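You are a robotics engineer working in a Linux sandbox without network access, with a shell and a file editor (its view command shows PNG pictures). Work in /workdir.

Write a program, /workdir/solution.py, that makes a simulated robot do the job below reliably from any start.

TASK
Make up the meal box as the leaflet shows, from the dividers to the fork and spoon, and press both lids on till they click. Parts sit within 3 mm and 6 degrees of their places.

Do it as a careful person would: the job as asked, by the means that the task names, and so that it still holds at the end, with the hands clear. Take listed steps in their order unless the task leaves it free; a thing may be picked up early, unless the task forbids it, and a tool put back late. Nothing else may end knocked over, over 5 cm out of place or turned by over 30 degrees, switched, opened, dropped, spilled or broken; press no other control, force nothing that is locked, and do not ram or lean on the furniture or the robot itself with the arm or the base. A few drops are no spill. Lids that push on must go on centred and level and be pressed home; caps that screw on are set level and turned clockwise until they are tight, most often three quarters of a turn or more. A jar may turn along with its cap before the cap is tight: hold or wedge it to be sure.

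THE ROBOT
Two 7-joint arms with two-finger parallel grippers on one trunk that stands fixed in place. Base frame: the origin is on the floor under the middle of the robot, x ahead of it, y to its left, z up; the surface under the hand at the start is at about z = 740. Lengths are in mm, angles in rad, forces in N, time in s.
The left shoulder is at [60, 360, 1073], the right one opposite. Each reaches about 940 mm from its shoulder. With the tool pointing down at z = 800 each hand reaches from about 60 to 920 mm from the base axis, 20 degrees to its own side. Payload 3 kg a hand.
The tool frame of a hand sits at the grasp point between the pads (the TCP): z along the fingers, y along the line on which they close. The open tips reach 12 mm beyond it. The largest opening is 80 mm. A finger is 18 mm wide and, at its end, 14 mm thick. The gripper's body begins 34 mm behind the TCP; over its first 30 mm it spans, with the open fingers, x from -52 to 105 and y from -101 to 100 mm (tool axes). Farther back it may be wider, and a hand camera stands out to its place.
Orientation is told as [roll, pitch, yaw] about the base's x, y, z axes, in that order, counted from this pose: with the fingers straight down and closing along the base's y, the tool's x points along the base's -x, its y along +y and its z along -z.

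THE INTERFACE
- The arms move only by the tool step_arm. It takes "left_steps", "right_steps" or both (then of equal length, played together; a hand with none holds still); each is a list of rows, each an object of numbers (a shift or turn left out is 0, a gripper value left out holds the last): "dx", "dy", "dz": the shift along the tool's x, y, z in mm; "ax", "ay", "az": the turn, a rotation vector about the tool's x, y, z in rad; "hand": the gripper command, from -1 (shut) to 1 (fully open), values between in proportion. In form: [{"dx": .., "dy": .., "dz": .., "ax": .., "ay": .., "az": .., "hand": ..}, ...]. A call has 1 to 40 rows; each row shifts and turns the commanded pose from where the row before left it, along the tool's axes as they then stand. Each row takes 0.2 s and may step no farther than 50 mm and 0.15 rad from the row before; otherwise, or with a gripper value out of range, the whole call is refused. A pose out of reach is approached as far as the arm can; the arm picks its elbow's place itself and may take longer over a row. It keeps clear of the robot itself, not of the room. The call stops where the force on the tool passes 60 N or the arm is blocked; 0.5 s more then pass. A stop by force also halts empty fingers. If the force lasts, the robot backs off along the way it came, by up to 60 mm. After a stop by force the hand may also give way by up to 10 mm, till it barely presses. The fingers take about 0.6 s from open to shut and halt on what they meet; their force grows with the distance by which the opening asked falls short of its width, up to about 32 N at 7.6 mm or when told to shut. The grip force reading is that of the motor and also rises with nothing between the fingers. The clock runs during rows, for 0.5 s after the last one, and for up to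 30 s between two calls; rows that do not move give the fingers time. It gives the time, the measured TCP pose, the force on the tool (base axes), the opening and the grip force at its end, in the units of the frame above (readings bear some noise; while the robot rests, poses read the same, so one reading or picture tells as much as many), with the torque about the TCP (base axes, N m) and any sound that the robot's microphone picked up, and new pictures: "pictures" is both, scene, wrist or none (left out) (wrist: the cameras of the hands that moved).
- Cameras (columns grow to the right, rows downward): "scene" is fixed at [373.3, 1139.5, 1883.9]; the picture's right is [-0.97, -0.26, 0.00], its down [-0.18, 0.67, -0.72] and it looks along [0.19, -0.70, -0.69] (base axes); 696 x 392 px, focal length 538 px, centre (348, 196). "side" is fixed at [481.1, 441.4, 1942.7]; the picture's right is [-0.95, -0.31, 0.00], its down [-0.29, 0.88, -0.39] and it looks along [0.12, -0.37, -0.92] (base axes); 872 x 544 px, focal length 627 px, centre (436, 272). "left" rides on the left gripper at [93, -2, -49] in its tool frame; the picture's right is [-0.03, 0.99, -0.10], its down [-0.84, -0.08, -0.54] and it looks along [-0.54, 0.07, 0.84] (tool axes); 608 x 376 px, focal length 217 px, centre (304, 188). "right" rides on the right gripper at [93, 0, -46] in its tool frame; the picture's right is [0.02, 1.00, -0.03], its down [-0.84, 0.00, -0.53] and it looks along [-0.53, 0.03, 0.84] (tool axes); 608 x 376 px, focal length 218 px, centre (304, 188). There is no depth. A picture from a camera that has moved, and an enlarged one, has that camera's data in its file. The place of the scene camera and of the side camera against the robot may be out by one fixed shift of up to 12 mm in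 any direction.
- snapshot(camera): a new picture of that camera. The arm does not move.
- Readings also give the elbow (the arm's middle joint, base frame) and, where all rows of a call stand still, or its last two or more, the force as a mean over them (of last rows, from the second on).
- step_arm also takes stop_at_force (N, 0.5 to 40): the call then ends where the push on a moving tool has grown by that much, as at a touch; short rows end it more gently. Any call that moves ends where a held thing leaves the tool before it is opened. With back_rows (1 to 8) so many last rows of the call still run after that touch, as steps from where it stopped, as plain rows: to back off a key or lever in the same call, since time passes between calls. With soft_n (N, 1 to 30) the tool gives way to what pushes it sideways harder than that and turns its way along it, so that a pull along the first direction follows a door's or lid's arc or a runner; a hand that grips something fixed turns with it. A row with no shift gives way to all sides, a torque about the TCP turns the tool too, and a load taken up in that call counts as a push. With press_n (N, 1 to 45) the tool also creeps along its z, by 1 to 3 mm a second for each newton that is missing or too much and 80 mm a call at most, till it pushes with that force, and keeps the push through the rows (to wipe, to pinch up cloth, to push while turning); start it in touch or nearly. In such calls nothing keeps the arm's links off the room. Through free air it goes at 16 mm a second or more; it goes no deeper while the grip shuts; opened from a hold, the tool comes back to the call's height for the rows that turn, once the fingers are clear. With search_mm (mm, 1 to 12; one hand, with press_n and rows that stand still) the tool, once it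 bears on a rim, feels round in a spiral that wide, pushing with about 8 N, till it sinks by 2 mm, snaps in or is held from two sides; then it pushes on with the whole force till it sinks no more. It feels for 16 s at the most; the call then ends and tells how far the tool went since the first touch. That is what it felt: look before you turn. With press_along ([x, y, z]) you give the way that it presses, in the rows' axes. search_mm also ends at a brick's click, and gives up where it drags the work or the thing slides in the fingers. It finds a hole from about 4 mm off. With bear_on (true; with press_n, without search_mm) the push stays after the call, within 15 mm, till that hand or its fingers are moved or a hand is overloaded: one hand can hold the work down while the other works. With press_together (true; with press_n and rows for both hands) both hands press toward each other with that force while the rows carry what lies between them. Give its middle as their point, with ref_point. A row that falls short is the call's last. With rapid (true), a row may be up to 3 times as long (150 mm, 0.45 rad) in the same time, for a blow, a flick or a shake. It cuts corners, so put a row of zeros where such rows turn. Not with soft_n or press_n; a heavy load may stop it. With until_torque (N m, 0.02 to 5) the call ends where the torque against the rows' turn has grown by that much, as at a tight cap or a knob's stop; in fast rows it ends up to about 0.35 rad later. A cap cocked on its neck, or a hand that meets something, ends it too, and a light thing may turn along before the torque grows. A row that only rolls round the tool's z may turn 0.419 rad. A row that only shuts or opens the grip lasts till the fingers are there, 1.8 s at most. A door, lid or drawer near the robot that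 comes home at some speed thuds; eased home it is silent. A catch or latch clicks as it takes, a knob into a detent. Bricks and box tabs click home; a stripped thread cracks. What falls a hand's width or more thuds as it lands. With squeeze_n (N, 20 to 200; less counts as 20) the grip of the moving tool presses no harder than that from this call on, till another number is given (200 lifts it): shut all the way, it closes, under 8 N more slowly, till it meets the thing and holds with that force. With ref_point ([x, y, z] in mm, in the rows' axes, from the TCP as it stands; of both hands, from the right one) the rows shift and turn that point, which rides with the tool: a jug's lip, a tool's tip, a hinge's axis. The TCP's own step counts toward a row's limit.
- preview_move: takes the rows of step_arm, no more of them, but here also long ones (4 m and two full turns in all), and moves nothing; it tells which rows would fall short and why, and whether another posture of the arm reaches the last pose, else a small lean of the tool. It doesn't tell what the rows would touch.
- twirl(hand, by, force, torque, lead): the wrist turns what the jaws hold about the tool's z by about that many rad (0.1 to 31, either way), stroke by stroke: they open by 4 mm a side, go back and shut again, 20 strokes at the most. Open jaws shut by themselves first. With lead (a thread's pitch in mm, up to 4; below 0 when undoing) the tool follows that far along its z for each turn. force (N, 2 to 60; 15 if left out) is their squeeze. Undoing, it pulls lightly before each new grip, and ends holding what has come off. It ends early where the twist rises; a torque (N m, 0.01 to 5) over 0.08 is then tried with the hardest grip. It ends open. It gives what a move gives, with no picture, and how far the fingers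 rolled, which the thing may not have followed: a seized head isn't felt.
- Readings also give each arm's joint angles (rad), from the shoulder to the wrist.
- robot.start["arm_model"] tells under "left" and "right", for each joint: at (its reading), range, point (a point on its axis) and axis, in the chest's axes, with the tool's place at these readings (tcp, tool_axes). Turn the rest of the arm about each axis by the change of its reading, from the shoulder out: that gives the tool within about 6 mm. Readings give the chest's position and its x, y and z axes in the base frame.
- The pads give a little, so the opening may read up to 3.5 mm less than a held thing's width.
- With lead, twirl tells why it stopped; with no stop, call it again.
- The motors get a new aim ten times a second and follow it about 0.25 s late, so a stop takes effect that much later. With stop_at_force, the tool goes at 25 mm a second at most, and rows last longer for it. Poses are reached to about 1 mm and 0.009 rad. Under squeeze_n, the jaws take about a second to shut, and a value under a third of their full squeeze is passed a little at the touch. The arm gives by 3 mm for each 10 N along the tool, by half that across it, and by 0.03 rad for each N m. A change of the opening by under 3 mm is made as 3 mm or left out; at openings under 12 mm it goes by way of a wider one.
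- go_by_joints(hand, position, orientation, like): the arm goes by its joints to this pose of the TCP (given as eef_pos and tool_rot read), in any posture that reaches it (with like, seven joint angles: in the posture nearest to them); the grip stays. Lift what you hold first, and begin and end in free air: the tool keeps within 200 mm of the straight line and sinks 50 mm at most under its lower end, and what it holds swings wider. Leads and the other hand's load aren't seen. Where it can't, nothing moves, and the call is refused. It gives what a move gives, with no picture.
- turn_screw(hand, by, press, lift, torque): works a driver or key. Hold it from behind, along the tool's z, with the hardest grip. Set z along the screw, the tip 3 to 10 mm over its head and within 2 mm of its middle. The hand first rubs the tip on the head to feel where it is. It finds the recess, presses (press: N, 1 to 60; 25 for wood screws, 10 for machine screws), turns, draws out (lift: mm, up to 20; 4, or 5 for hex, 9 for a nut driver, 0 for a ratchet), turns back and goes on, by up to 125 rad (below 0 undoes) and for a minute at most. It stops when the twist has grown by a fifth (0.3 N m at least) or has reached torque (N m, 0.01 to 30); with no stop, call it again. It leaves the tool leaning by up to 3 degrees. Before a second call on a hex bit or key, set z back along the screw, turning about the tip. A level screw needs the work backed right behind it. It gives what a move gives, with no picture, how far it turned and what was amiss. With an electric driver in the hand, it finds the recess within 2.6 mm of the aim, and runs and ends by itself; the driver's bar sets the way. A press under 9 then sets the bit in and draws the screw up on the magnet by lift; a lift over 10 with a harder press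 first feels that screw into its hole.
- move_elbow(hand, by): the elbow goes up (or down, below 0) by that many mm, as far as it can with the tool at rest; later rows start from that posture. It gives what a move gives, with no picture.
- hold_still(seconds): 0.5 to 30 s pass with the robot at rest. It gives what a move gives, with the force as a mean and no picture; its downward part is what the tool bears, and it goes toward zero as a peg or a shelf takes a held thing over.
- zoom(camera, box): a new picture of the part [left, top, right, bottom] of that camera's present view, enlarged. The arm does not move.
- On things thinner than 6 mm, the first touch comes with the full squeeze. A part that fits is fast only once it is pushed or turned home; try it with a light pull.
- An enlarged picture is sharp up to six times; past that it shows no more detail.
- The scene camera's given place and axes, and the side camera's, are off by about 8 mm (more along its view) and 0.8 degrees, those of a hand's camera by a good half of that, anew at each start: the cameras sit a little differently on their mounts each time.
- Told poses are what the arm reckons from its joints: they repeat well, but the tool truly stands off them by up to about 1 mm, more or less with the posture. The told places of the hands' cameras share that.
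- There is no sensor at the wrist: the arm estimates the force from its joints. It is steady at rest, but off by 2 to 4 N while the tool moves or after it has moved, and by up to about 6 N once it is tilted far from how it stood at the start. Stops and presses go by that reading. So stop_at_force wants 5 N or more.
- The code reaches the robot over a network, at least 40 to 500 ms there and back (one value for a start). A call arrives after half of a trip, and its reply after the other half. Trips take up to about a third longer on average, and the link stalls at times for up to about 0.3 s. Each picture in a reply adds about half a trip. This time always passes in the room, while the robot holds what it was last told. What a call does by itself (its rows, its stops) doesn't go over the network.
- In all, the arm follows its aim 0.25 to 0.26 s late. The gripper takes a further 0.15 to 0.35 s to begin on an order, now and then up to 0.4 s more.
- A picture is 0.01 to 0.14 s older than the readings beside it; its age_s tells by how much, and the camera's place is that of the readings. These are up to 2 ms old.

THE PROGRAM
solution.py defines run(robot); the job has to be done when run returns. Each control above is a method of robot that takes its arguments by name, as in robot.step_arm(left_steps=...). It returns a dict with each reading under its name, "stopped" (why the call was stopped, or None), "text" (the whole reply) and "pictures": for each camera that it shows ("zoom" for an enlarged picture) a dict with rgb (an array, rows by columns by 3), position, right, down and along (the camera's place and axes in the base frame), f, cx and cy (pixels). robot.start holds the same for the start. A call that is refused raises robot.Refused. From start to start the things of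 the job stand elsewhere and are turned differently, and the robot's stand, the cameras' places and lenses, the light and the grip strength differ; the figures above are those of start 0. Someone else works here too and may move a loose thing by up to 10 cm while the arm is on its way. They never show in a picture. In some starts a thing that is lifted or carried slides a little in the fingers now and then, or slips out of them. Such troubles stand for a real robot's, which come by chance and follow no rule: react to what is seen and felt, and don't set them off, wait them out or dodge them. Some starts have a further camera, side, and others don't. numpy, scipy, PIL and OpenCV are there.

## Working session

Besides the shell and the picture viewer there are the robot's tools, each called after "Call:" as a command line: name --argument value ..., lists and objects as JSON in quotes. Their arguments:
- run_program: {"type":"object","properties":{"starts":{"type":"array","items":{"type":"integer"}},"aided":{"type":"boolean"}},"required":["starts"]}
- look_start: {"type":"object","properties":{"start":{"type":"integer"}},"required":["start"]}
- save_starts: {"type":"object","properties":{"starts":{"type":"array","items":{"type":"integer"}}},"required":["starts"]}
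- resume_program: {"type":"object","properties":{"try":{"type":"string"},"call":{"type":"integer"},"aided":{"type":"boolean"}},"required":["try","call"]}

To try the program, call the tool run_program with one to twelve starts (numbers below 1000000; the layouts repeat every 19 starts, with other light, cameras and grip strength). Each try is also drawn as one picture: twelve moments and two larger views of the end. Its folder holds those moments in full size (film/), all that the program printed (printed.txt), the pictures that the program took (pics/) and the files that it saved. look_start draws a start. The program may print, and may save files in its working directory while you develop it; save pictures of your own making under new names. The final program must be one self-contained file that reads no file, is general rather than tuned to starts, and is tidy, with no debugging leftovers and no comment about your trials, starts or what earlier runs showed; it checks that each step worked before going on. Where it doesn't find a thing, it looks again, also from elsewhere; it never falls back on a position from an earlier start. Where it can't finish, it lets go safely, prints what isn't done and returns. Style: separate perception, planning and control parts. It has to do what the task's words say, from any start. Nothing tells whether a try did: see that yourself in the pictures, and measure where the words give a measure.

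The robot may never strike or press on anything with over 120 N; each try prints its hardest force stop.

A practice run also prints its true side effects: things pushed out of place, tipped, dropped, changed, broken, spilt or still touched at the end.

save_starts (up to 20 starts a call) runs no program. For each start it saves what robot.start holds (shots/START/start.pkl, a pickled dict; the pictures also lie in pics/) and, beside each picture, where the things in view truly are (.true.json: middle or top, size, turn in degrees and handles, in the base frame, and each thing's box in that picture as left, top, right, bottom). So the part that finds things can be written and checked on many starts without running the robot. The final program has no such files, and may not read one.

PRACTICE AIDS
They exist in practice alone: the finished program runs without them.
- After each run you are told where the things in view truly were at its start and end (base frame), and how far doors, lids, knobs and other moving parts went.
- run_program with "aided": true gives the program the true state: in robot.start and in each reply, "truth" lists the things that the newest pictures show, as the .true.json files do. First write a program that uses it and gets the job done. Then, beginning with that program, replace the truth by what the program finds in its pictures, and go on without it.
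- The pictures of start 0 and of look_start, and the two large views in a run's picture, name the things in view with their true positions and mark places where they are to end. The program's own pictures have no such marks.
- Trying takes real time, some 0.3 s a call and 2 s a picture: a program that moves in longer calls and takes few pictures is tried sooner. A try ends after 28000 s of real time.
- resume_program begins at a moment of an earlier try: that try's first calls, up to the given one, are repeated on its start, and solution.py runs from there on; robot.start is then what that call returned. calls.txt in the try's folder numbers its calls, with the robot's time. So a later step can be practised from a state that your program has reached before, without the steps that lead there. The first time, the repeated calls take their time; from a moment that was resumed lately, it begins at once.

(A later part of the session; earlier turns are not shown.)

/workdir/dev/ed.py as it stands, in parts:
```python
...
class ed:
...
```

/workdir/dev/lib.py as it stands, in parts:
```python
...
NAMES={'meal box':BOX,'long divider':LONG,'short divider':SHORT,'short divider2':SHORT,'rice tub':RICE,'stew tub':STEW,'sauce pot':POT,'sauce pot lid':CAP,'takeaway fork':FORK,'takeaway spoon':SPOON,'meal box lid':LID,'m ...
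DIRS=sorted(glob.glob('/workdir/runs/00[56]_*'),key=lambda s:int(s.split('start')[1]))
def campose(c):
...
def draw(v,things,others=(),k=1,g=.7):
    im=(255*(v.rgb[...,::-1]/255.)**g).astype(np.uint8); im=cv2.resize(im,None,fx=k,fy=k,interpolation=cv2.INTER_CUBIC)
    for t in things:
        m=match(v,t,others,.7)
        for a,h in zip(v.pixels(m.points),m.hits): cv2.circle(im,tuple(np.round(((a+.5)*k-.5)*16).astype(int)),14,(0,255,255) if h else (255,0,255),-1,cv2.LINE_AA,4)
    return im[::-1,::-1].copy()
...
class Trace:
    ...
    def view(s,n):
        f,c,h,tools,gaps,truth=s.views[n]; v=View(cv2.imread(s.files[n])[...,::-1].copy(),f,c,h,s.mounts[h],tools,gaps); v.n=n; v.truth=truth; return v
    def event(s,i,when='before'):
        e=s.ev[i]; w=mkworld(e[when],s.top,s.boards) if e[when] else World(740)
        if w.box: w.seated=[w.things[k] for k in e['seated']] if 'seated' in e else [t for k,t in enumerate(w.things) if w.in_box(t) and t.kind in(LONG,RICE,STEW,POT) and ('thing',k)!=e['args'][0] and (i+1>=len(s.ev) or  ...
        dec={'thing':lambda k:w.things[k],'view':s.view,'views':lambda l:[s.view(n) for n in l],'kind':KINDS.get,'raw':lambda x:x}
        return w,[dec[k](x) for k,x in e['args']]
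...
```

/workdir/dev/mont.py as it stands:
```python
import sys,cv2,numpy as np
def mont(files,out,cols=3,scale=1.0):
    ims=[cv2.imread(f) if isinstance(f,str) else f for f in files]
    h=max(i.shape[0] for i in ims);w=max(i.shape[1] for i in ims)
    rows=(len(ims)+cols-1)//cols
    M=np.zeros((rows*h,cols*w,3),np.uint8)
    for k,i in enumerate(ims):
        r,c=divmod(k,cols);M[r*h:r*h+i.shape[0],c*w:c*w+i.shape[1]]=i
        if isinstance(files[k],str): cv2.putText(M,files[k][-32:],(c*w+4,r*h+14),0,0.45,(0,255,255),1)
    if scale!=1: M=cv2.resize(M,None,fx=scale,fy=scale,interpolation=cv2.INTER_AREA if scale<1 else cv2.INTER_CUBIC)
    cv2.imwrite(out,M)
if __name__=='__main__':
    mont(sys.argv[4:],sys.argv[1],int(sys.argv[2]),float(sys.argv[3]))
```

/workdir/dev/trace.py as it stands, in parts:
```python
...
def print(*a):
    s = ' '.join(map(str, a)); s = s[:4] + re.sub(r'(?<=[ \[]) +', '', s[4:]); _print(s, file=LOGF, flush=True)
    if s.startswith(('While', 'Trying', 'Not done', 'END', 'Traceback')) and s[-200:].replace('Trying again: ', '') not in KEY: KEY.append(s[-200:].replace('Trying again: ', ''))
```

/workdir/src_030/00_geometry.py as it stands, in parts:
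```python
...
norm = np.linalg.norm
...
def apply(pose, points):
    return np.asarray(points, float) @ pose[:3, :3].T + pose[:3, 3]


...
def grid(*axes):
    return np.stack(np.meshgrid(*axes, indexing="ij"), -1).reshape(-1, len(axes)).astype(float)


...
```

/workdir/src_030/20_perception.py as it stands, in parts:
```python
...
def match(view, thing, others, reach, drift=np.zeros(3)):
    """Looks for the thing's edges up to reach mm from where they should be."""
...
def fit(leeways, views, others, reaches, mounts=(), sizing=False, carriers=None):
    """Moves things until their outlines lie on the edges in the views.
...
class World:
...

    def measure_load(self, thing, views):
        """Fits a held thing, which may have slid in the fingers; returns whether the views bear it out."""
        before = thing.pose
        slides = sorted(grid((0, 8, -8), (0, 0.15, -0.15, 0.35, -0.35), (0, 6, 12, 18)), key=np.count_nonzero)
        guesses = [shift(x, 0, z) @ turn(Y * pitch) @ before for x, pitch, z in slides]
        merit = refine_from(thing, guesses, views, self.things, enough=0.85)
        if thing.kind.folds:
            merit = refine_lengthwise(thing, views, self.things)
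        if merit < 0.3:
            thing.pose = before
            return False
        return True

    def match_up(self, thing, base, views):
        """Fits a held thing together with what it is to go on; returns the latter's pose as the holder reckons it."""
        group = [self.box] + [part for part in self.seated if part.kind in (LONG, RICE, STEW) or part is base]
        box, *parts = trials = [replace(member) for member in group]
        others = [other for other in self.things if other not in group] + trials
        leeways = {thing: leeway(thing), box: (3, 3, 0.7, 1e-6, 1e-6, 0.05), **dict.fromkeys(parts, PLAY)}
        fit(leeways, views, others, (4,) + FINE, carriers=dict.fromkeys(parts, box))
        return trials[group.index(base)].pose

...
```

```bash
cd /workdir/dev && cat ed.py && cat > loadreg.py <<'EOF'
"""measure_load (present code) against the match_up that followed in the run"""
from lib import *
import lib
rows=[]
for g in sys.argv[1:]:
  for dd in sorted(glob.glob('/workdir/runs/'+g.replace('_','_start'))):
    t=Trace(dd); seen=collections.Counter()
    for i,e in enumerate(t.ev[:-1]):
        if e['name']=='measure_load' and t.ev[i+1]['name']=='match_up':
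            k=e['args'][0][1]; seen[k]+=1
            if seen[k]>1: continue
            w,x=t.event(i); t0=time.time(); r=w.measure_load(*x); dt=time.time()-t0
            fin=t.ev[i+1]['after'][k][1]; old=e['after'][k][1]
            m=lambda p: apply(p,x[0].scale*(x[0].kind.body.low+x[0].kind.body.high)/2)
            a,b=norm(m(x[0].pose)-m(fin)),norm(m(old)-m(fin)); rows.append((a,b,dt))
            if max(a,b)>1.5: print(dd[-11:],i,x[0].kind.name,'now %.1f run %.1f'%(a,b),flush=True)
print(np.mean(rows,0),len(rows))
EOF
python3 - <<'EOF'
from ed import ed
e=ed('perception')
e("""    state = np.zeros(limits[-1])
""","""    drifting = np.isin(np.arange(limits[-1]), [slots[key] for key, _ in drifts.values()])
    state = np.zeros(limits[-1])
""")
e("""        normal, pull = np.diag(stiffness), -stiffness * state
""","""        restraint = stiffness * np.where(drifting, max(reach, 1) ** 2, 1)       # rough matches must not shift the cameras
        normal, pull = np.diag(restraint), -restraint * state
""")
EOF
(python3 loadreg.py '030_5*' > /tmp/a.txt &  python3 loadreg.py '030_[46]*' '028_4[1-8]' > /tmp/b.txt; wait); cat /tmp/a.txt /tmp/b.txt
```

```text
"""tiny patch helper: ed(file)(old,new)"""
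import glob
class ed:
    def __init__(s,n): s.p=(glob.glob(f'/workdir/src/*{n}*.py') or glob.glob(f'/workdir/dev/{n}.py'))[0]
    def __call__(s,a,b):
        t=open(s.p).read(); assert t.count(a)==1,(t.count(a),a); open(s.p,'w').write(t.replace(a,b)); return s
    def between(s,a,b,new):
        t=open(s.p).read(); assert t.count(a)==1,(t.count(a),a); i=t.index(a); j=t.index(b,i+1) if b else len(t); open(s.p,'w').write(t[:i]+new+t[j:]); return s
030_start51 20 long divider now 4.3 run 4.3
030_start54 23 long divider now 1.7 run 1.7
030_start57 35 short divider now 2.2 run 1.6
030_start57 70 fork now 2.2 run 2.0
[0.58 0.55 1.1 ] 59
028_start41 49 sauce pot now 3.0 run 0.2
028_start47 49 sauce pot now 2.7 run 0.2
028_start48 19 long divider now 2.2 run 2.2
028_start48 49 sauce pot now 3.6 run 0.2
[0.54 0.43 1.41] 93
```

```bash
cd /workdir && grep -v "^   #" runs/030_start54/trace.txt | sed -n 20,130p | cut -c1-200
```

```text
  E16 clings box[712.4 22.9 751.9] -> True d[-0. -0. 0. 0. -0. -0.] | box:48/170 box:54/164 box:13/163
  E17 clings box[712.4 22.9 751.9] -> True d[-0. -0. 0. 0. -0. -0.] | box:48/170 box:54/164 box:14/163
  E18 clings box[712.4 22.9 751.9] -> True d[-0. -0. 0. 0. -0. -0.] | box:51/169 box:57/166 box:9/161
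  E19 clings box[712.4 22.9 751.9] -> True d[-0. -0. 0. 0. -0. -0.] | box:52/170 box:55/166 box:14/161
  E20 measure box[714.7 20.7 750.4] -> True d[2.2 -2.2 -0. -0. -0. 0.1] | box:17/292,27/341
  E21 measure long divider[792.9 354.1 754.7] -> True d[3.6 -0.6 -3. 0. -0.4 -0.3] | long :97/157,94/187
#75 take long divider[792.9 354.1 754.7]
   pick left [-53.1 0. 25.2] z[0.0, 0.0, -1.0] open 15 cost 2.5
  E22 missing long divider[792.9 354.1 754.7] -> d[0. -0. 0. 0. -0. -0.] | long :80/121 short:39/72 short:99/99
#82 put left
  E23 measure_load long divider(held) -> True d[-4.2 -0.1 1.8 -1.9 3.5 1. ] | long :100/65,99/109,88/51,90/77
  E24 match_up long divider(held) box[712.8 24.4 750.4] -> d[1.7 -0. -0.4 0. 0.1 0. ] d[0. 0. 0. 0. 0. -0.] | long :100/65,98/109,80/50,78/74 box:83/191,84/82,49/270,32/219
   lowered to 31.7 [-2.1 1.2 -31.6 0.1 -0.6 0.4]
   lowered to 17.1 [-1.2 0.7 -17.1 0. 0.2 -0.1]
  E25 measure_load long divider(held) -> True d[-1. 0.1 0.6 1.2 -0.2 -0.3] | long :80/65,98/110
   lowered to 2.0 [-0.2 -0.4 -2. 0.1 0. -0.1]
  E26 clings long divider[712.8 4.9 755.1] -> False d[0. -0. 0. 0. 0. 0.] | long :67/159 long :32/78 long :37/103
  E27 measure box[714. 20.6 750.4] -> True d[1.1 -3.8 -0. -0. 0. -0.7] | box:22/366,10/355
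  E28 measure long divider[716.5 4.4 749.5] -> True d[2.8 3. -5.7 -0.4 0.1 0.1] | long :96/72,85/88
MISFIT long divider [2.1 1.8 -2.6] [0.7 -0.1 -0.1]
  E29 measure short divider[807.3 275.2 758. ] -> True d[-0.2 -0.6 -3.2 -0.7 1.3 0.7] | short:67/206,47/158
#108 take short divider[807.3 275.2 758. ]
   pick left [0. 0. 25.2] z[0.0, 0.0, -1.0] open 15 cost 0.0
  E30 missing short divider[807.3 275.2 758. ] -> ['short divider[807.3 275.2 758. ]'] d[0. 0. 0. 0. -0. 0.] | box:57/61 short:9/78 short:91/92
Trying again: the short divider is not where it was.
#113 search short divider[807.3 275.2 758. ]
  E31 identify ['short divider[807.3 275.2 758. ]'] -> short divider[807.7 275.7 763.8] | 
  E32 refind short divider[807.7 275.7 763.8] -> True d[0.5 -0.4 5.8 0.7 -0.1 0. ] | 
  E33 measure short divider[806.9 278.7 756.9] -> True d[3.1 0.2 -6.9 -0.5 -0. 0. ] | short:49/131,69/157
#123 take short divider[806.9 278.7 756.9]
   pick left [0. 0. 25.2] z[0.0, 0.0, -1.0] open 15 cost 0.0
  E34 missing short divider[806.9 278.7 756.9] -> ['short divider[806.9 278.7 756.9]'] d[0. 0. 0. 0. -0. -0.] | short:6/77 short:90/90
Trying again: the short divider is not where it was.
#127 search short divider[806.9 278.7 756.9]
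  E35 identify ['short divider[806.9 278.7 756.9]'] -> short divider[807.6 276.5 762.6] | 
  E36 refind short divider[807.6 276.5 762.6] -> True d[-1.5 -0.3 5.7 0.3 -3.5 -0.4] | 
  E37 measure short divider[807.8 278.8 755.4] -> True d[1. -0.5 -7.3 0.4 3.3 0.5] | short:77/121,75/178
#137 take short divider[807.8 278.8 755.4]
   pick left [0. 0. 25.2] z[0.0, 0.0, -1.0] open 15 cost 0.0
  E38 missing short divider[807.8 278.8 755.4] -> ['short divider[807.8 278.8 755.4]'] d[0. 0. 0. -0. -0. 0.] | short:18/77 short:89/91
Trying again: the short divider is not where it was.
#142 search short divider[807.8 278.8 755.4]
  E39 identify ['short divider[807.8 278.8 755.4]'] -> short divider[807.2 275.4 766.4] | 
  E40 refind short divider[807.2 275.4 766.4] -> True d[-5.3 1.2 11.2 0. 9.1 -1.1] | 
  E41 measure short divider[808. 279.3 754.9] -> True d[7.4 -1.4 -10.6 0. -8. -0.1] | short:42/117,76/168
#152 take short divider[808. 279.3 754.9]
   pick left [0. 0. 25.2] z[0.0, 0.0, -1.0] open 15 cost 0.0
  E42 missing short divider[808. 279.3 754.9] -> ['short divider[808. 279.3 754.9]'] d[0. 0. 0. -0. -0. 0.] | short:14/77 short:87/90
Trying again: the short divider is not where it was.
#156 search short divider[808. 279.3 754.9]
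  E43 identify ['short divider[808. 279.3 754.9]'] -> short divider[808.2 274. 761.8] | 
  E44 refind short divider[808.2 274. 761.8] -> True d[-3.9 0.5 7. -0.4 -6.4 1.7] | 
  E45 measure short divider[806.9 278.4 756.9] -> True d[2.7 0.6 -5.3 -0.1 5.4 -0.7] | short:49/134,69/153
#166 take short divider[806.9 278.4 756.9]
   pick left [0. 0. 25.2] z[0.0, 0.0, -1.0] open 15 cost 0.0
  E46 missing short divider[806.9 278.4 756.9] -> ['short divider[806.9 278.4 756.9]'] d[0. 0. 0. 0. 0. -0.] | short:30/76 short:89/90
Trying again: the short divider is not where it was.
#170 search short divider[806.9 278.4 756.9]
  E47 identify ['short divider[806.9 278.4 756.9]'] -> short divider[807.6 276.8 762.7] | 
  E48 refind short divider[807.6 276.8 762.7] -> True d[-1.1 -0.4 5.8 0.2 -2.3 -0.2] | 
  E49 measure short divider[807.9 278.6 755.3] -> True d[0.9 -0.5 -7.5 0.4 2.1 0.3] | short:78/122,76/181
#180 take short divider[807.9 278.6 755.3]
   pick left [0. 0. 25.2] z[0.0, 0.0, -1.0] open 15 cost 0.0
  E50 missing short divider[807.9 278.6 755.3] -> ['short divider[807.9 278.6 755.3]'] d[-0. -0. 0. 0. 0. -0.] | short:14/78 short:90/91
Trying again: the short divider is not where it was.
#185 search short divider[807.9 278.6 755.3]
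  E51 identify ['short divider[807.9 278.6 755.3]'] -> short divider[808.1 274.2 762.8] | 
  E52 refind short divider[808.1 274.2 762.8] -> True d[-2.8 0.4 7.6 -0.5 -6.5 0.7] | 
  E53 measure short divider[809. 279.2 754.2] -> True d[2.2 -1.6 -9. 0.3 6.5 -0.6] | short:98/113,76/157
#195 take short divider[809. 279.2 754.2]
   pick left [0. 0. 25.2] z[0.0, 0.0, -1.0] open 15 cost 0.0
  E54 missing short divider[809. 279.2 754.2] -> ['short divider[809. 279.2 754.2]'] d[0. 0. -0. 0. 0. -0.] | short:6/78 short:89/92
Trying again: the short divider is not where it was.
#199 search short divider[809. 279.2 754.2]
  E55 identify ['short divider[809. 279.2 754.2]'] -> short divider[808. 274.2 764.6] | 
  E56 refind short divider[808. 274.2 764.6] -> True d[-2.4 1.8 10.6 0.2 -10.4 1.2] | 
  E57 measure short divider[806.9 279.3 757.1] -> True d[1.3 0. -8.1 -0.5 10.6 -1.4] | short:47/135,70/152
#209 take short divider[806.9 279.3 757.1]
   pick left [0. 0. 25.2] z[0.0, 0.0, -1.0] open 15 cost 0.0
  E58 missing short divider[806.9 279.3 757.1] -> ['short divider[806.9 279.3 757.1]'] d[0. -0. 0. -0. -0. 0.] | short:13/77 short:91/89
Trying again: the short divider is not where it was.
#213 search short divider[806.9 279.3 757.1]
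  E59 identify ['short divider[806.9 279.3 757.1]'] -> short divider[807.8 274.6 763.8] | 
  E60 refind short divider[807.8 274.6 763.8] -> True d[-2.6 -0.2 6.9 -0. -9.2 1.1] | 
  E61 measure short divider[808. 278.5 755. ] -> True d[0.2 -0.7 -9.1 0.5 9.1 -1.1] | short:65/119,76/173
#223 take short divider[808. 278.5 755. ]
   pick left [0. 0. 25.2] z[0.0, 0.0, -1.0] open 15 cost 0.0
  E62 missing short divider[808. 278.5 755. ] -> ['short divider[808. 278.5 755. ]'] d[0. -0. -0. 0. -0. -0.] | short:5/77 short:90/91
Trying again: the short divider is not where it was.
#227 search short divider[808. 278.5 755. ]
  E63 identify ['short divider[808. 278.5 755. ]'] -> short divider[807.2 274.7 766.2] | 
  E64 refind short divider[807.2 274.7 766.2] -> True d[-5.6 1.5 11.4 0. 9. -1. ] | 
  E65 measure short divider[808.2 279. 754.6] -> True d[7.7 -1.5 -10.7 0.5 -8.2 0.3] | short:53/116,76/168
#237 take short divider[808.2 279. 754.6]
   pick left [0. 0. 25.2] z[0.0, 0.0, -1.0] open 15 cost 0.0
  E66 missing short divider[808.2 279. 754.6] -> ['short divider[808.2 279. 754.6]'] d[-0. 0. 0. -0. 0. -0.] | short:18/77 short:90/90
Trying again: the short divider is not where it was.
#241 search short divider[808.2 279. 754.6]
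  E67 identify ['short divider[808.2 279. 754.6]'] -> short divider[808.1 274.1 762.2] | 
  E68 refind short divider[808.1 274.1 762.2] -> True d[-3.5 0.6 7.7 -0.8 -6. 1.3] | 
  E69 measure short divider[803.8 272.9 761.5] -> True d[-1.7 4.1 -0.6 -1.7 5.2 -0.3] | short:36/133,63/161
#251 take short divider[803.8 272.9 761.5]
   pick left [0. 0. 25.2] z[0.0, 0.0, -1.0] open 15 cost 0.0
  E70 missing short divider[803.8 272.9 761.5] -> d[0. -0. 0. -0. 0. 0.] | box:58/59 short:88/73 short:97/90
#258 put left
  E71 measure_load short divider(held) -> True d[2.2 0.8 -6. 1.6 -0.8 1.1] | short:87/39,86/95,96/45,92/62
  E72 match_up short divider(held) box[712.2 23.9 750.4] -> d[0.2 0. -1. 0. -0.2 0.1] d[0. 0. 0. 0. -0. 0.] | short:87/39,87/95,93/45,89/63 box:96/247,94/226,23/311,36/240
   lowered to 31.8 [-0.6 1.7 -31.8 0.1 0. 0.2]
   lowered to 17.1 [-0.9 -0.3 -17.1 0.1 0. 0.2]
  E73 measure_load short divider(held) -> True d[1.2 0.1 1. 0.1 0.1 -0.2] | short:95/65,94/72
   lowered to 2.1 [-0.5 1.2 -2.1 -0.3 0.4 -0.3]
```

```bash
cd /workdir && grep -n "restraint" src/20_perception.py; grep -v "^   #" runs/030_start54/trace.txt | sed -n 1,20p | cut -c1-200; cd dev; python3 - <<'EOF'
from lib import *
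for dd in sorted(glob.glob('/workdir/runs/030_*')):
    t=Trace(dd)
    print(dd[-7:], *[ (e['mounts'][h]*[1,1,1,1000,1000,1000]).round(1).tolist() for e in t.ev[:6] if e['name']=='calibrate' for h in('left','right')][-4:])
EOF
```

```text
319:        restraint = stiffness * np.where(drifting, max(reach, 1) ** 2, 1)       # rough matches must not shift the cameras
320:        normal, pull = np.diag(restraint), -restraint * state
  E0 find_box -> box[798.7 31.5 750. ] | 
  E1 calibrate -> | 
  E2 find_leaflet -> | 
  E3 calibrate -> | 
  E4 identify -> long divider[789.5 353.7 757.7] | 
  E5 identify -> short divider[806.9 275. 761.2] | 
  E6 identify -> short divider[736.7 261. 760.1] | 
  E7 identify -> rice tub[620.6 191.8 768.1] | 
  E8 identify -> stew tub[600.6 302.8 767.6] | 
  E9 identify -> sauce pot[601.3 367.9 764. ] | 
  E10 identify -> pot lid[522.6 440.5 741.6] | 
  E11 identify -> fork[676.9 -225.9 760.3] | 
  E12 identify -> spoon[567.7 -200.1 741.5] | 
  E13 identify -> box lid[838.8 -320.5 774.9] | 
  E14 measure box[802.1 31.9 750.4] -> True d[1.9 -0.8 -0. -0. 0. 0. ] | box:17/321,15/276
#40 take box[802.1 31.9 750.4]
   pick right [-102.5 8.5 20.9] z[0.0, 0.0, -1.0] open 15 cost 0.4
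  E15 missing box[802.1 31.9 750.4] -> d[0. 0. 0. 0. 0. 0.] | box:76/213
#49 set_down right
  E16 clings box[712.4 22.9 751.9] -> True d[-0. -0. 0. 0. -0. -0.] | box:48/170 box:54/164 box:13/163
start40 [-0.7, -3.7, -0.3, 2.0, 0.7, 3.2] [2.1, -9.8, -10.5, -1.1, 5.3, 5.6] [-0.8, -3.8, -0.2, 0.6, 1.7, 3.0] [2.0, -10.6, -9.7, -3.8, 6.5, 6.1]
start43 [0.6, -0.8, -1.7, -7.9, -6.7, 6.6] [-3.3, 2.6, 13.4, 2.6, -1.3, -1.9] [0.7, -0.9, -1.6, -9.2, -7.1, 7.2] [-3.4, 2.5, 13.4, 2.1, -1.1, -2.2]
start46 [-1.2, 0.5, 5.3, -5.9, 2.7, 2.2] [-3.1, 5.5, -8.6, 7.7, -2.8, -6.2] [-1.2, 0.5, 5.2, -5.8, 2.4, 2.8] [-3.1, 5.5, -8.5, 8.0, -2.5, -6.7]
start51 [0.9, 0.5, 4.5, -6.1, -1.0, -0.9] [3.3, 1.6, -2.7, 7.1, 3.3, 2.8] [1.0, 0.4, 4.5, -7.7, -1.3, 0.5] [3.1, 1.8, -2.6, 8.4, 4.2, 1.4]
start52 [1.4, -2.5, 8.3, -3.1, -6.4, -6.5] [-1.0, 1.3, 4.7, -4.7, 13.2, -2.4] [1.4, -2.5, 8.4, -2.7, -6.5, -6.5] [-1.0, 1.3, 4.7, -5.0, 12.9, -2.8]
start53 [4.6, 0.7, 0.1, 1.7, -2.0, 8.7] [4.1, -3.1, 3.1, 15.4, -12.3, 0.7] [4.6, 0.6, 0.2, 0.9, -1.6, 9.1] [4.1, -3.1, 3.0, 16.0, -12.2, 0.8]
start54 [3.9, 0.4, 11.7, 0.8, 5.3, -0.8] [0.6, 3.0, 1.5, -4.7, -3.3, 1.6] [5.2, -0.4, 9.8, 1.3, 4.9, -2.1] [0.6, 3.0, 1.6, -5.1, -3.5, 1.8]
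start56 [-3.4, 3.9, 3.6, -0.7, 1.3, -2.0] [0.4, -1.1, -7.0, -4.0, 0.4, -4.0] [-3.4, 3.8, 3.6, -1.5, 1.0, -1.4] [0.4, -1.1, -6.9, -3.5, 0.6, -4.1]
start57 [-0.2, -4.0, 7.4, -2.1, -2.5, 0.5] [3.7, -0.4, 1.8, -1.5, -2.1, -2.6] [-0.1, -4.1, 7.4, -2.8, -3.2, 1.1] [3.6, -0.5, 1.9, -2.7, -1.7, -3.6]
start58 [-0.8, -3.6, 1.1, 4.6, 6.1, -5.1] [-0.3, 0.6, 3.5, -0.1, -2.3, -5.7] [-0.7, -3.6, 1.0, 5.0, 5.2, -4.9] [-0.3, 0.5, 3.6, -0.6, -1.7, -5.6]
start59 [0.7, 1.7, -2.2, -9.1, 2.1, 0.4] [-0.3, -0.9, -2.4, 3.9, 12.4, 3.0] [0.8, 1.7, -2.2, -9.2, 2.0, 0.8] [-0.3, -1.0, -2.4, 3.0, 11.9, 2.5]
start60 [1.5, 4.2, -1.6, 0.7, 1.2, -0.5] [2.8, 1.8, 2.3, -8.3, 2.0, 5.4] [1.3, 4.1, -1.5, -0.1, 2.2, -1.3] [3.0, 1.7, 2.3, -9.0, 0.3, 6.1]
```

```bash
cd /workdir/dev; python3 - <<'EOF'
from lib import *
t=Trace('030_start54')
w,a=t.event(3,'after'); vs=a[0]
ims=[]
for v in vs:
    if v.hand=='left':
        ms=[match(v,x,w.things,.7) for x in [w.box]+v.fingers]
        print(v.n,[f"{m.hits.sum()}/{len(m.hits)}" for m in ms],v.rgb.shape,round(v.focal))
        ims.append(draw(v,[w.box]+v.fingers,w.things))
mont([ims[i] for i in (1,5,6,7,8,9)],'/workdir/view/a.png',3,0.9)
EOF
```

```text
2 ['18/33', '8/40', '24/44'] (376, 608, 3) 216
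11 ['72/100', '17/40', '23/44'] (376, 608, 3) 216
14 ['79/147', '20/40', '26/44'] (376, 608, 3) 216
17 ['73/76', '15/40', '24/44'] (376, 608, 3) 216
20 ['66/125', '11/40', '26/44'] (376, 608, 3) 216
5 ['6/9', '13/84', '23/47'] (376, 608, 3) 451
8 ['0/0', '22/121', '40/103'] (376, 608, 3) 832
24 ['51/379', '0/0', '0/0'] (376, 608, 3) 405
26 ['76/267', '0/0', '0/0'] (376, 608, 3) 383
28 ['114/283', '0/0', '0/0'] (376, 608, 3) 317
```

View /workdir/view/a.png

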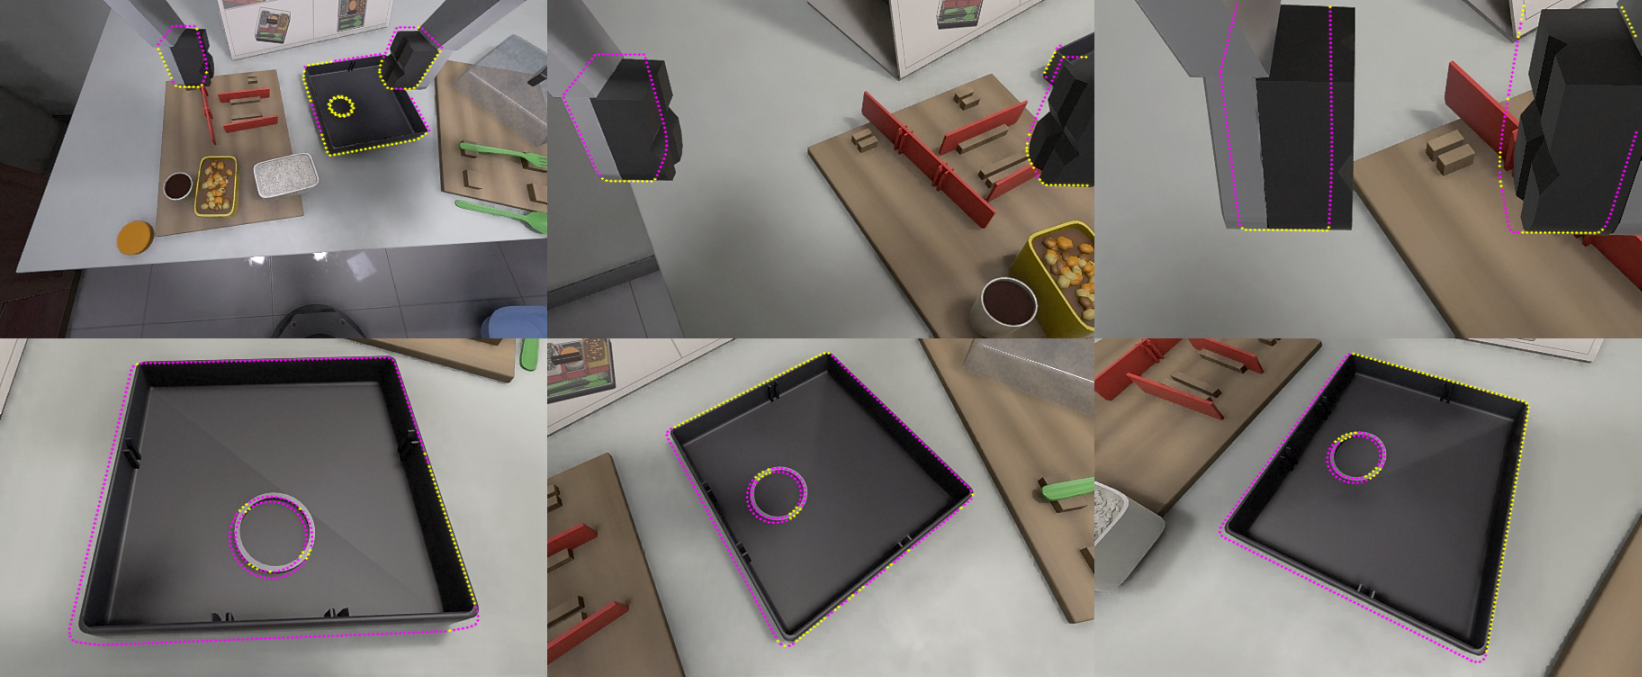

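```bash
cd /workdir/dev; grep -n "FINGER\b\|PAD_TOP\|FINGER_Y\|TIP_R" ../src/10_shapes.py | head -20; python3 - <<'EOF'
from lib import *
t=Trace('030_start54')
w,a=t.event(3,'after'); vs=a[0]; mount=t.mounts['left']
fv=[v for v in vs if v.n in (5,8)]
res=[]
for guess in grid((0, 4, -4), [0,5,-5], (0, 9, -9)):
    mount.error = np.r_[guess, 0, 0, 0]
    fit({}, fv, [], (8, 5, 3, 3, 2, 1.5, 1), [mount])
    h=[match(view, finger, [], 0.7).hits.sum() for view in fv for finger in view.fingers]
    print(guess,mount.error*[1,1,1,1e3,1e3,1e3],h); res.append((sum(h),mount.error))
mount.error=max(res,key=lambda r:r[0])[1]
ims=[draw(v,v.fingers) for v in fv]
t2=Trace('030_start53'); ims+=[draw(t2.view(n),t2.view(n).fingers) for n in (5,8)]
ims+=[draw(t.view(n),t.view(n).fingers) for n in (6,9)]
mont(ims,'/workdir/view/a.png',3,0.9)
EOF
```

```text
232:TIP, TIP_R, PAD_TOP, FINGER_Y, WRIST = 12.45, 4.3, -5.0, 13.8, 207.0
233:PAD = np.vstack([oblong(8.76, 12.0, TIP_R, y)[:, [0, 2, 1]] for y in (0, 9.44)]) + (0, 0, TIP - 12.0)
234:PAD[:, 2] = np.maximum(PAD[:, 2], PAD_TOP)
235:FINGER = Kind("finger", Body([grid((-9, 9), (0, 14.2), (-5, TIP)),
[0. 0. 0.] [ 0.09 -0.42 -2.8   0.22 -0.04 -0.27] [np.int64(3), np.int64(21), np.int64(7), np.int64(30)]
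[0. 0. 9.] [ 0.11 -2.6   4.75  1.06 -1.28 -1.57] [np.int64(11), np.int64(25), np.int64(15), np.int64(28)]
[ 0.  0. -9.] [ -0.07  -1.2  -11.61   0.15   0.14  -0.  ] [np.int64(3), np.int64(9), np.int64(5), np.int64(21)]
[0. 5. 0.] [ 0.64  2.42 -2.82 -0.91  1.2  -0.19] [np.int64(2), np.int64(14), np.int64(6), np.int64(36)]
[0. 5. 9.] [-0.47  1.67  5.09 -0.44  0.14  0.02] [np.int64(2), np.int64(6), np.int64(4), np.int64(18)]
[ 0.  5. -9.] [  0.3    2.75 -11.4   -1.41   0.01  -0.03] [np.int64(2), np.int64(7), np.int64(6), np.int64(19)]
[ 0. -5.  0.] [-0.06 -5.65 -2.69  1.88 -0.48 -1.08] [np.int64(13), np.int64(20), np.int64(16), np.int64(36)]
[ 0. -5.  9.] [-0.37 -4.77  7.98  1.61 -0.44 -0.28] [np.int64(7), np.int64(12), np.int64(4), np.int64(28)]
[ 0. -5. -9.] [  0.77  -6.63 -12.61   2.19   0.75  -0.74] [np.int64(27), np.int64(14), np.int64(25), np.int64(30)]
[4. 0. 0.] [ 2.7  -1.57 -0.12  0.44  1.25 -0.48] [np.int64(8), np.int64(8), np.int64(30), np.int64(7)]
[4. 0. 9.] [ 4.04  0.37 11.87  0.15  0.94 -4.41] [np.int64(13), np.int64(17), np.int64(55), np.int64(35)]
[ 4.  0. -9.] [ 3.87 -1.36 -9.75  0.24  1.48 -0.94] [np.int64(13), np.int64(11), np.int64(0), np.int64(13)]
[4. 5. 0.] [ 3.25  3.54 -1.34 -1.44  1.65 -1.41] [np.int64(3), np.int64(10), np.int64(15), np.int64(13)]
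[4. 5. 9.] [ 4.76  4.05 12.12 -1.01  0.86 -0.38] [np.int64(2), np.int64(10), np.int64(32), np.int64(26)]
[ 4.  5. -9.] [ 2.83  4.19 -6.95 -2.05  1.07 -1.37] [np.int64(5), np.int64(11), np.int64(8), np.int64(19)]
[ 4. -5.  0.] [ 4.96 -4.77 -0.69  1.67  0.03 -3.62] [np.int64(42), np.int64(19), np.int64(20), np.int64(23)]
[ 4. -5.  9.] [ 3.87 -1.36 11.04  0.53  1.61  1.  ] [np.int64(3), np.int64(16), np.int64(34), np.int64(23)]
[ 4. -5. -9.] [ 3.06 -3.76 -9.05  0.84  2.29  0.35] [np.int64(22), np.int64(17), np.int64(5), np.int64(14)]
[-4.  0.  0.] [-3.9   0.1  -1.57  0.01 -1.11  0.45] [np.int64(3), np.int64(13), np.int64(6), np.int64(24)]
[-4.  0.  9.] [-2.88 -1.91  6.59  0.57 -0.54 -0.33] [np.int64(4), np.int64(9), np.int64(15), np.int64(45)]
[-4.  0. -9.] [-2.56  0.33 -8.38 -0.39 -0.98  0.82] [np.int64(1), np.int64(15), np.int64(0), np.int64(25)]
[-4.  5.  0.] [-2.69  3.11 -2.2  -1.11 -0.96  0.53] [np.int64(1), np.int64(12), np.int64(2), np.int64(37)]
[-4.  5.  9.] [-2.82  2.79  3.88 -0.96 -1.01  0.26] [np.int64(4), np.int64(19), np.int64(8), np.int64(14)]
[-4.  5. -9.] [ -1.66   1.83 -13.33  -1.19  -1.06   0.26] [np.int64(3), np.int64(11), np.int64(0), np.int64(19)]
[-4. -5.  0.] [-3.19 -3.99  1.42  1.33 -1.38 -0.43] [np.int64(7), np.int64(16), np.int64(15), np.int64(20)]
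[-4. -5.  9.] [-1.6  -6.    4.54  2.09 -1.4   0.66] [np.int64(6), np.int64(21), np.int64(4), np.int64(41)]
[-4. -5. -9.] [-3.33 -3.52 -7.68  1.14 -0.05  1.9 ] [np.int64(4), np.int64(14), np.int64(6), np.int64(19)]
```

View /workdir/view/a.png

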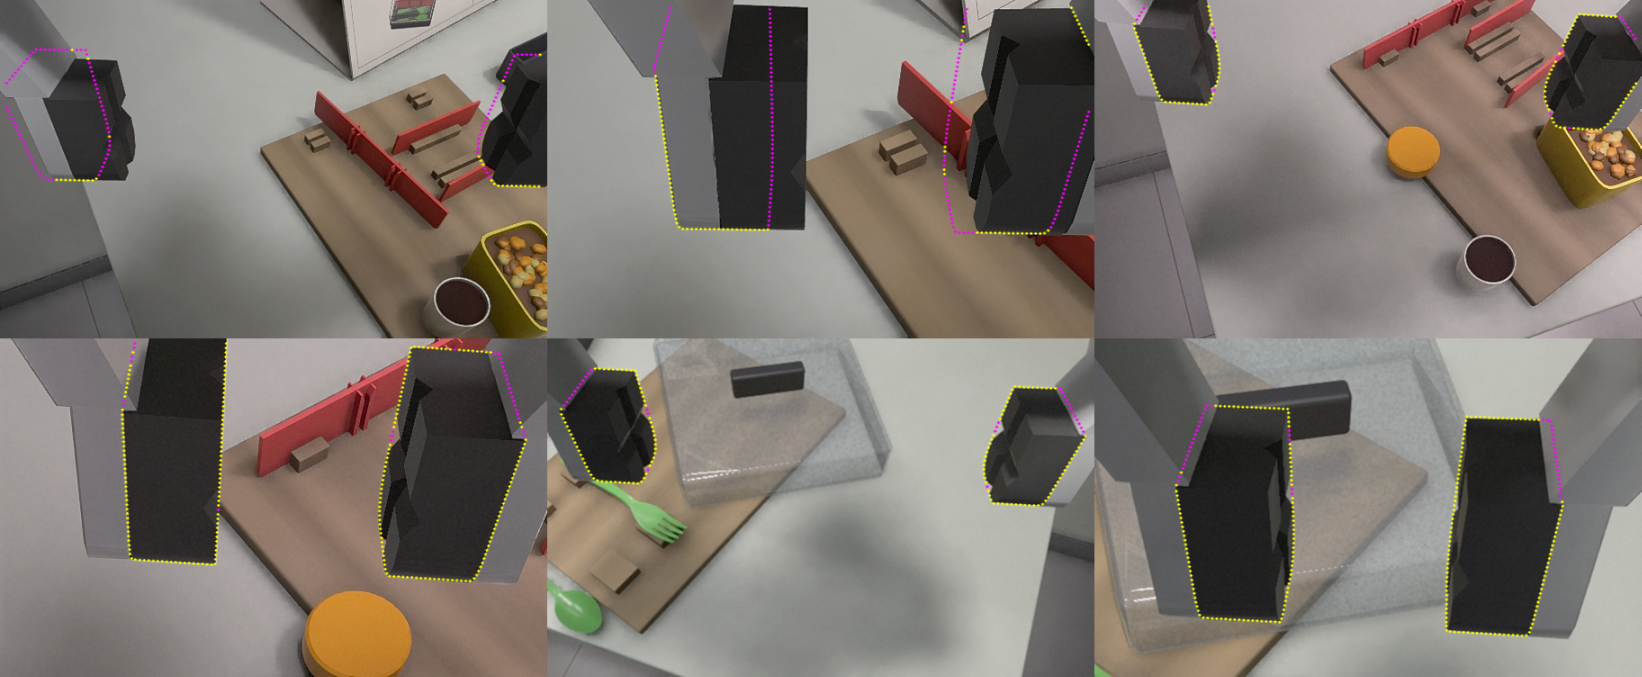

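```bash
cd /workdir/dev; cat ../src/40_control.py; sed -n 1,105p ../src/00_geometry.py | grep -n "^def \|^[A-Z]" 
```

```text
# ======================================================================================
# Control: moving the arms, gripping, feeling and taking pictures
# ======================================================================================

class Mishap(Exception):
    """A step went wrong in a way that another attempt may mend."""


class Arm:
    def __init__(self, name, start):
        self.name = name
        chest = np.array(start["chest position"]) + start["arm_model"][name]["point"][0] @ np.array(start["chest axes"])
        self.reach = Reach(chest, 1 if name == "left" else -1)
        self.read(start)
        self.aim, self.easy_joints = self.tool, self.joints
        self.mount = Mount(inv(self.tool) @ camera_pose(start["pictures"][name]))
        self.load = self.held_gap = None
        self.stuck = False              # whether its joints have kept it from following a route

    def read(self, reply):
        turned = turn(Rotation.from_euler("xyz", reply[f"{self.name}_tool_rot"]).as_rotvec())
        self.tool = shift(*reply[f"{self.name}_eef_pos"]) @ turned @ TOOL_DOWN
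        self.gap = reply[f"{self.name}_finger_gap"]
        self.joints = list(reply[f"{self.name}_joint angles"])
        self.force = np.array(reply[f"{self.name}_wrist_force"])

    def hold(self, thing, pose, width):
        """Notes that a thing of this width is held, at this pose in the tool frame."""
        thing.pose, thing.holder = pose, self.name
        self.load, self.held_gap = thing, min(self.gap, width)

    def unload(self):
        """Notes that the load is no longer held, and returns it."""
        thing, self.load = self.load, None
        thing.pose, thing.holder = self.tool @ thing.pose, None
        return thing

    @property
    def lag(self):
        """How far the tool is from its aim; a turn counts by what it does 100 mm out."""
        error = difference(self.aim, self.tool)
        return max(norm(error[:3]), 100 * norm(error[3:]))

    @property
    def wound(self):
        """Whether it should change to an easy posture, and may: no load that could spill is swung about."""
        return (self.stuck or abs(self.joints[2]) > 1.0) and (not self.load or self.load.kind in DIVIDERS + CUTLERY)

    @property
    def rest(self):
        return tool_pose(*(self.reach.shoulder + (400, 90 * self.reach.side, -90)))


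def camera_pose(picture):
    axes = np.stack([picture["right"], picture["down"], picture["along"]], axis=1)
    return shift(*picture["position"]) @ turn(Rotation.from_matrix(axes).as_rotvec())


class Driver:
    """Turns tool poses into calls of the robot and keeps track of both arms."""
    ROWS = 40
    GIVE = 0.3          # mm for each newton along the tool
    HARDEST_PUSH = 45.0

    def __init__(self, robot):
        self.robot = robot
        self.arms = {name: Arm(name, robot.start) for name in ("left", "right")}
        self.clicks = 0

    def call(self, name, **arguments):
        """Calls one of the robot's controls and listens for a lid's click."""
        try:
            reply = getattr(self.robot, name)(**arguments)
        except self.robot.Refused as refusal:
            for arm in self.arms.values():
                arm.aim = arm.tool
            raise Mishap(f"the robot refused a call ({refusal})") from refusal
        self.clicks += any(word in str(reply.get("heard")) for word in ("snap", "click"))
        return reply

    def other(self, arm):
        return next(other for other in self.arms.values() if other is not arm)

    def play(self, paths, gap=None, still=0, **options):
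        """Moves each arm through its poses, together. Returns why the robot stopped early, or None."""
        count = max(map(len, paths.values())) + still
        grip = {} if gap is None else {"hand": float(np.clip(gap / 40 - 1, -1, 1))}
        rows = {}
        for arm, path in paths.items():
            poses = [arm.aim] + list(path)
            poses += poses[-1:] * (count - len(path))
            rows[f"{arm.name}_steps"] = [dict(zip(("dx", "dy", "dz", "ax", "ay", "az"), difference(a, b).tolist()), **grip)
                                         for a, b in zip(poses, poses[1:])]
            arm.aim = poses[-1]
        for first in range(0, count, self.ROWS):
            reply = self.call("step_arm", **{key: value[first:first + self.ROWS] for key, value in rows.items()}, **options)
            if reply["stopped"]:
                break
        for arm in self.arms.values():
            arm.read(reply)
            if arm in paths and reply["stopped"]:
                arm.aim = arm.tool
        for arm in self.arms.values():
            self.check_load(arm, arm in paths and "left the tool" in str(reply["stopped"]))
        return reply["stopped"]

    def move(self, routes, stride=45.0, gap=None, still=0, again=True):
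        """Moves arms through free air along their routes; one that ends off its aim tries again from where it is."""
        paths = {}
        for arm, route in routes.items():
            stops = [arm.aim] + list(route)
            paths[arm] = [pose for a, b in zip(stops, stops[1:]) if not np.allclose(a, b)
                          for pose in arm.reach.line(a, b, stride)] or route
        stopped = self.play(paths, gap, still)
        if not stopped and any(arm.lag > 3 for arm in routes):
            stopped = self.play({arm: [] for arm in routes}, still=3)
        short = [arm for arm in routes if stopped or arm.lag > (3 if again else 5)]
        for arm in short:
            arm.aim = arm.tool
        if short and again and not stopped:
            self.move({arm: routes[arm][-1:] for arm in short}, stride, still=3, again=False)
        elif short:
            short[0].stuck = not stopped
            raise Mishap(f"the {short[0].name} arm did not get through ({stopped or 'it fell short'})")

    def unwind(self, arm):
        """Takes an arm from free air to its rest by its joints, ending in an easy posture."""
        arm.stuck = False
        arm.read(self.call("go_by_joints", hand=arm.name, position=arm.rest[:3, 3].tolist(), orientation=[0, 0, 0],
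                           like=arm.easy_joints))
        arm.aim = arm.rest
        if arm.lag > 2:
            arm.aim = arm.tool
        self.check_load(arm, False)

    def settle(self, arm, pose, stride=15.0):
        """Goes straight to a pose and, once at rest, takes out any error that remains."""
        self.move({arm: [pose]}, stride, still=3)
        if arm.lag > 1.1:
            self.play({arm: [pose @ nudge(0.7 * difference(arm.tool, pose))]}, still=2)
            arm.aim = pose

    def feel(self, arm, pose, stride=2.5, force=8.0):
        """Creeps from where the tool truly is to a pose unless it meets something; returns how much of the way is left."""
        start, change = arm.aim, difference(arm.tool, pose)
        way, origin = (pose - arm.tool)[:3, 3], arm.tool[:3, 3]
        count = int(np.ceil(max(norm(way) / stride, norm(change[3:]) / 0.05, 1)))
        path = [start @ nudge(change * (k + 1) / count) for k in range(count)]
        stopped = self.play({arm: path}, still=1, stop_at_force=force)
        share = (arm.tool[:3, 3] - origin) @ way / max(way @ way, 1e-6)
        if stopped:
            arm.aim = start @ nudge(change * np.clip(share, 0, 1))
        return norm(way) * (1 - share)

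    def press(self, arm, force, seconds=2.0):
        """Bears straight down with this force and lifts off; what the robot's own push lacks is added by going deeper."""
        start, own = arm.aim, min(force, self.HARDEST_PUSH)
        self.play({arm: []}, still=int(seconds * 5), press_n=own, press_along=(-start[2, :3]).tolist())
        arm.aim = at_height(start, arm.tool[2, 3] - self.GIVE * max(arm.force[2], 0))
        if force > own:
            deeper = raised(arm.aim, -self.GIVE * np.clip(force - arm.force[2], 0, force))
            self.play({arm: arm.reach.line(arm.aim, deeper, 0.8)}, still=3)
        self.play({arm: arm.reach.line(arm.aim, raised(start, 15), 10)}, still=3)
        arm.aim = arm.tool

    def wipe(self, arm, change, depth):
        """From a touch, aims this much deeper, makes a level change of pose (base frame) and lifts off."""
        goal = change @ arm.tool
        self.play({arm: [at_height(arm.aim, arm.tool[2, 3] - depth)]}, still=1)
        self.feel(arm, at_height(goal, arm.tool[2, 3]), 1.5, 15)
        self.play({arm: [raised(arm.aim, height) for height in (2, 5, 10, 20, 35)]}, still=3)
        arm.aim = arm.tool

    def set_gap(self, arm, gap, force=200):
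        """Takes the fingers to a gap, squeezing what they meet with at most this force."""
        self.play({arm: []}, gap, still=4, squeeze_n=force)

    def narrow(self, arm, gap):
        """Takes the fingers near a gap and leaves them slack: they go by whole millimetres and squeeze if asked for less."""
        self.set_gap(arm, arm.gap - round(arm.gap - gap) + 0.25)

    @staticmethod
    def check_load(arm, felt_going):
        if arm.load and (felt_going or arm.gap < arm.held_gap - min(4.0, 0.6 * arm.held_gap)):
            thing = arm.unload()
            thing.lost = True
            raise Mishap(f"the {thing.kind.name} slipped out of the fingers")

    def view(self, arm, picture):
        tools = {name: other.tool for name, other in self.arms.items()}
        return View(picture["rgb"], picture["f"], np.array([picture["cx"], picture["cy"]]) - 0.5, arm.name, arm.mount,
                    {**tools, arm.name: camera_pose(picture) @ inv(arm.mount.told)},
                    {name: other.gap for name, other in self.arms.items()})

    def look(self, arm, points=None, margin=15.0):
        """A picture from the arm's camera: all of it, or enlarged to these points and a margin round them."""
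        whole = self.robot.start["pictures"][arm.name]
        size = np.array(whole["rgb"].shape[1::-1])
        local = np.zeros((0, 3)) if points is None else apply(inv(arm.tool @ arm.mount.pose), points)
        local = local[local[:, 2] > 10]
        if len(local):
            pixels = (whole["cx"], whole["cy"]) + whole["f"] * local[:, :2] / local[:, 2:]
            spare = whole["f"] * margin / local[:, 2:]
            low, high = np.clip((pixels - spare).min(0), 0, size), np.clip((pixels + spare).max(0), 0, size)
            half = size / 2 * max(((high - low) / size).max(), 1 / 6)
            if half[0] < 0.45 * size[0]:
                middle = np.clip((low + high) / 2, half, size - half)
                box = np.clip(np.r_[middle - half, middle + half], 0, np.tile(size, 2)).tolist()
                return self.view(arm, self.call("zoom", camera=arm.name, box=box)["pictures"]["zoom"])
        return self.view(arm, self.call("snapshot", camera=arm.name)["pictures"][arm.name])
3:Parts of this file: geometry, shapes, perception, planning, control and the job itself.
4:Lengths are in mm, angles in rad, forces in N; poses are 4 x 4 matrices in the base frame.
22:X, Y, Z = np.eye(3)
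23:TOOL_DOWN = np.diag([-1.0, 1.0, -1.0, 1.0])
24:ROUND_ABOUT = np.arange(24) * np.pi / 12
29:def shift(x=0.0, y=0.0, z=0.0):
35:def turn(vector):
41:def rotvec(pose):
45:def nudge(step):
50:def difference(a, b):
56:def slip(a, b, lever=50.0):
61:def apply(pose, points):
65:def raised(pose, height):
69:def at_height(pose, z):
73:def wrap(angle):
77:def bearing(vector):
81:def swing(a, b):
87:def tilt(pose):
91:def grid(*axes):
95:def about(point, change):
100:def levelled(pose):
104:def ramp(value, low, high):
```

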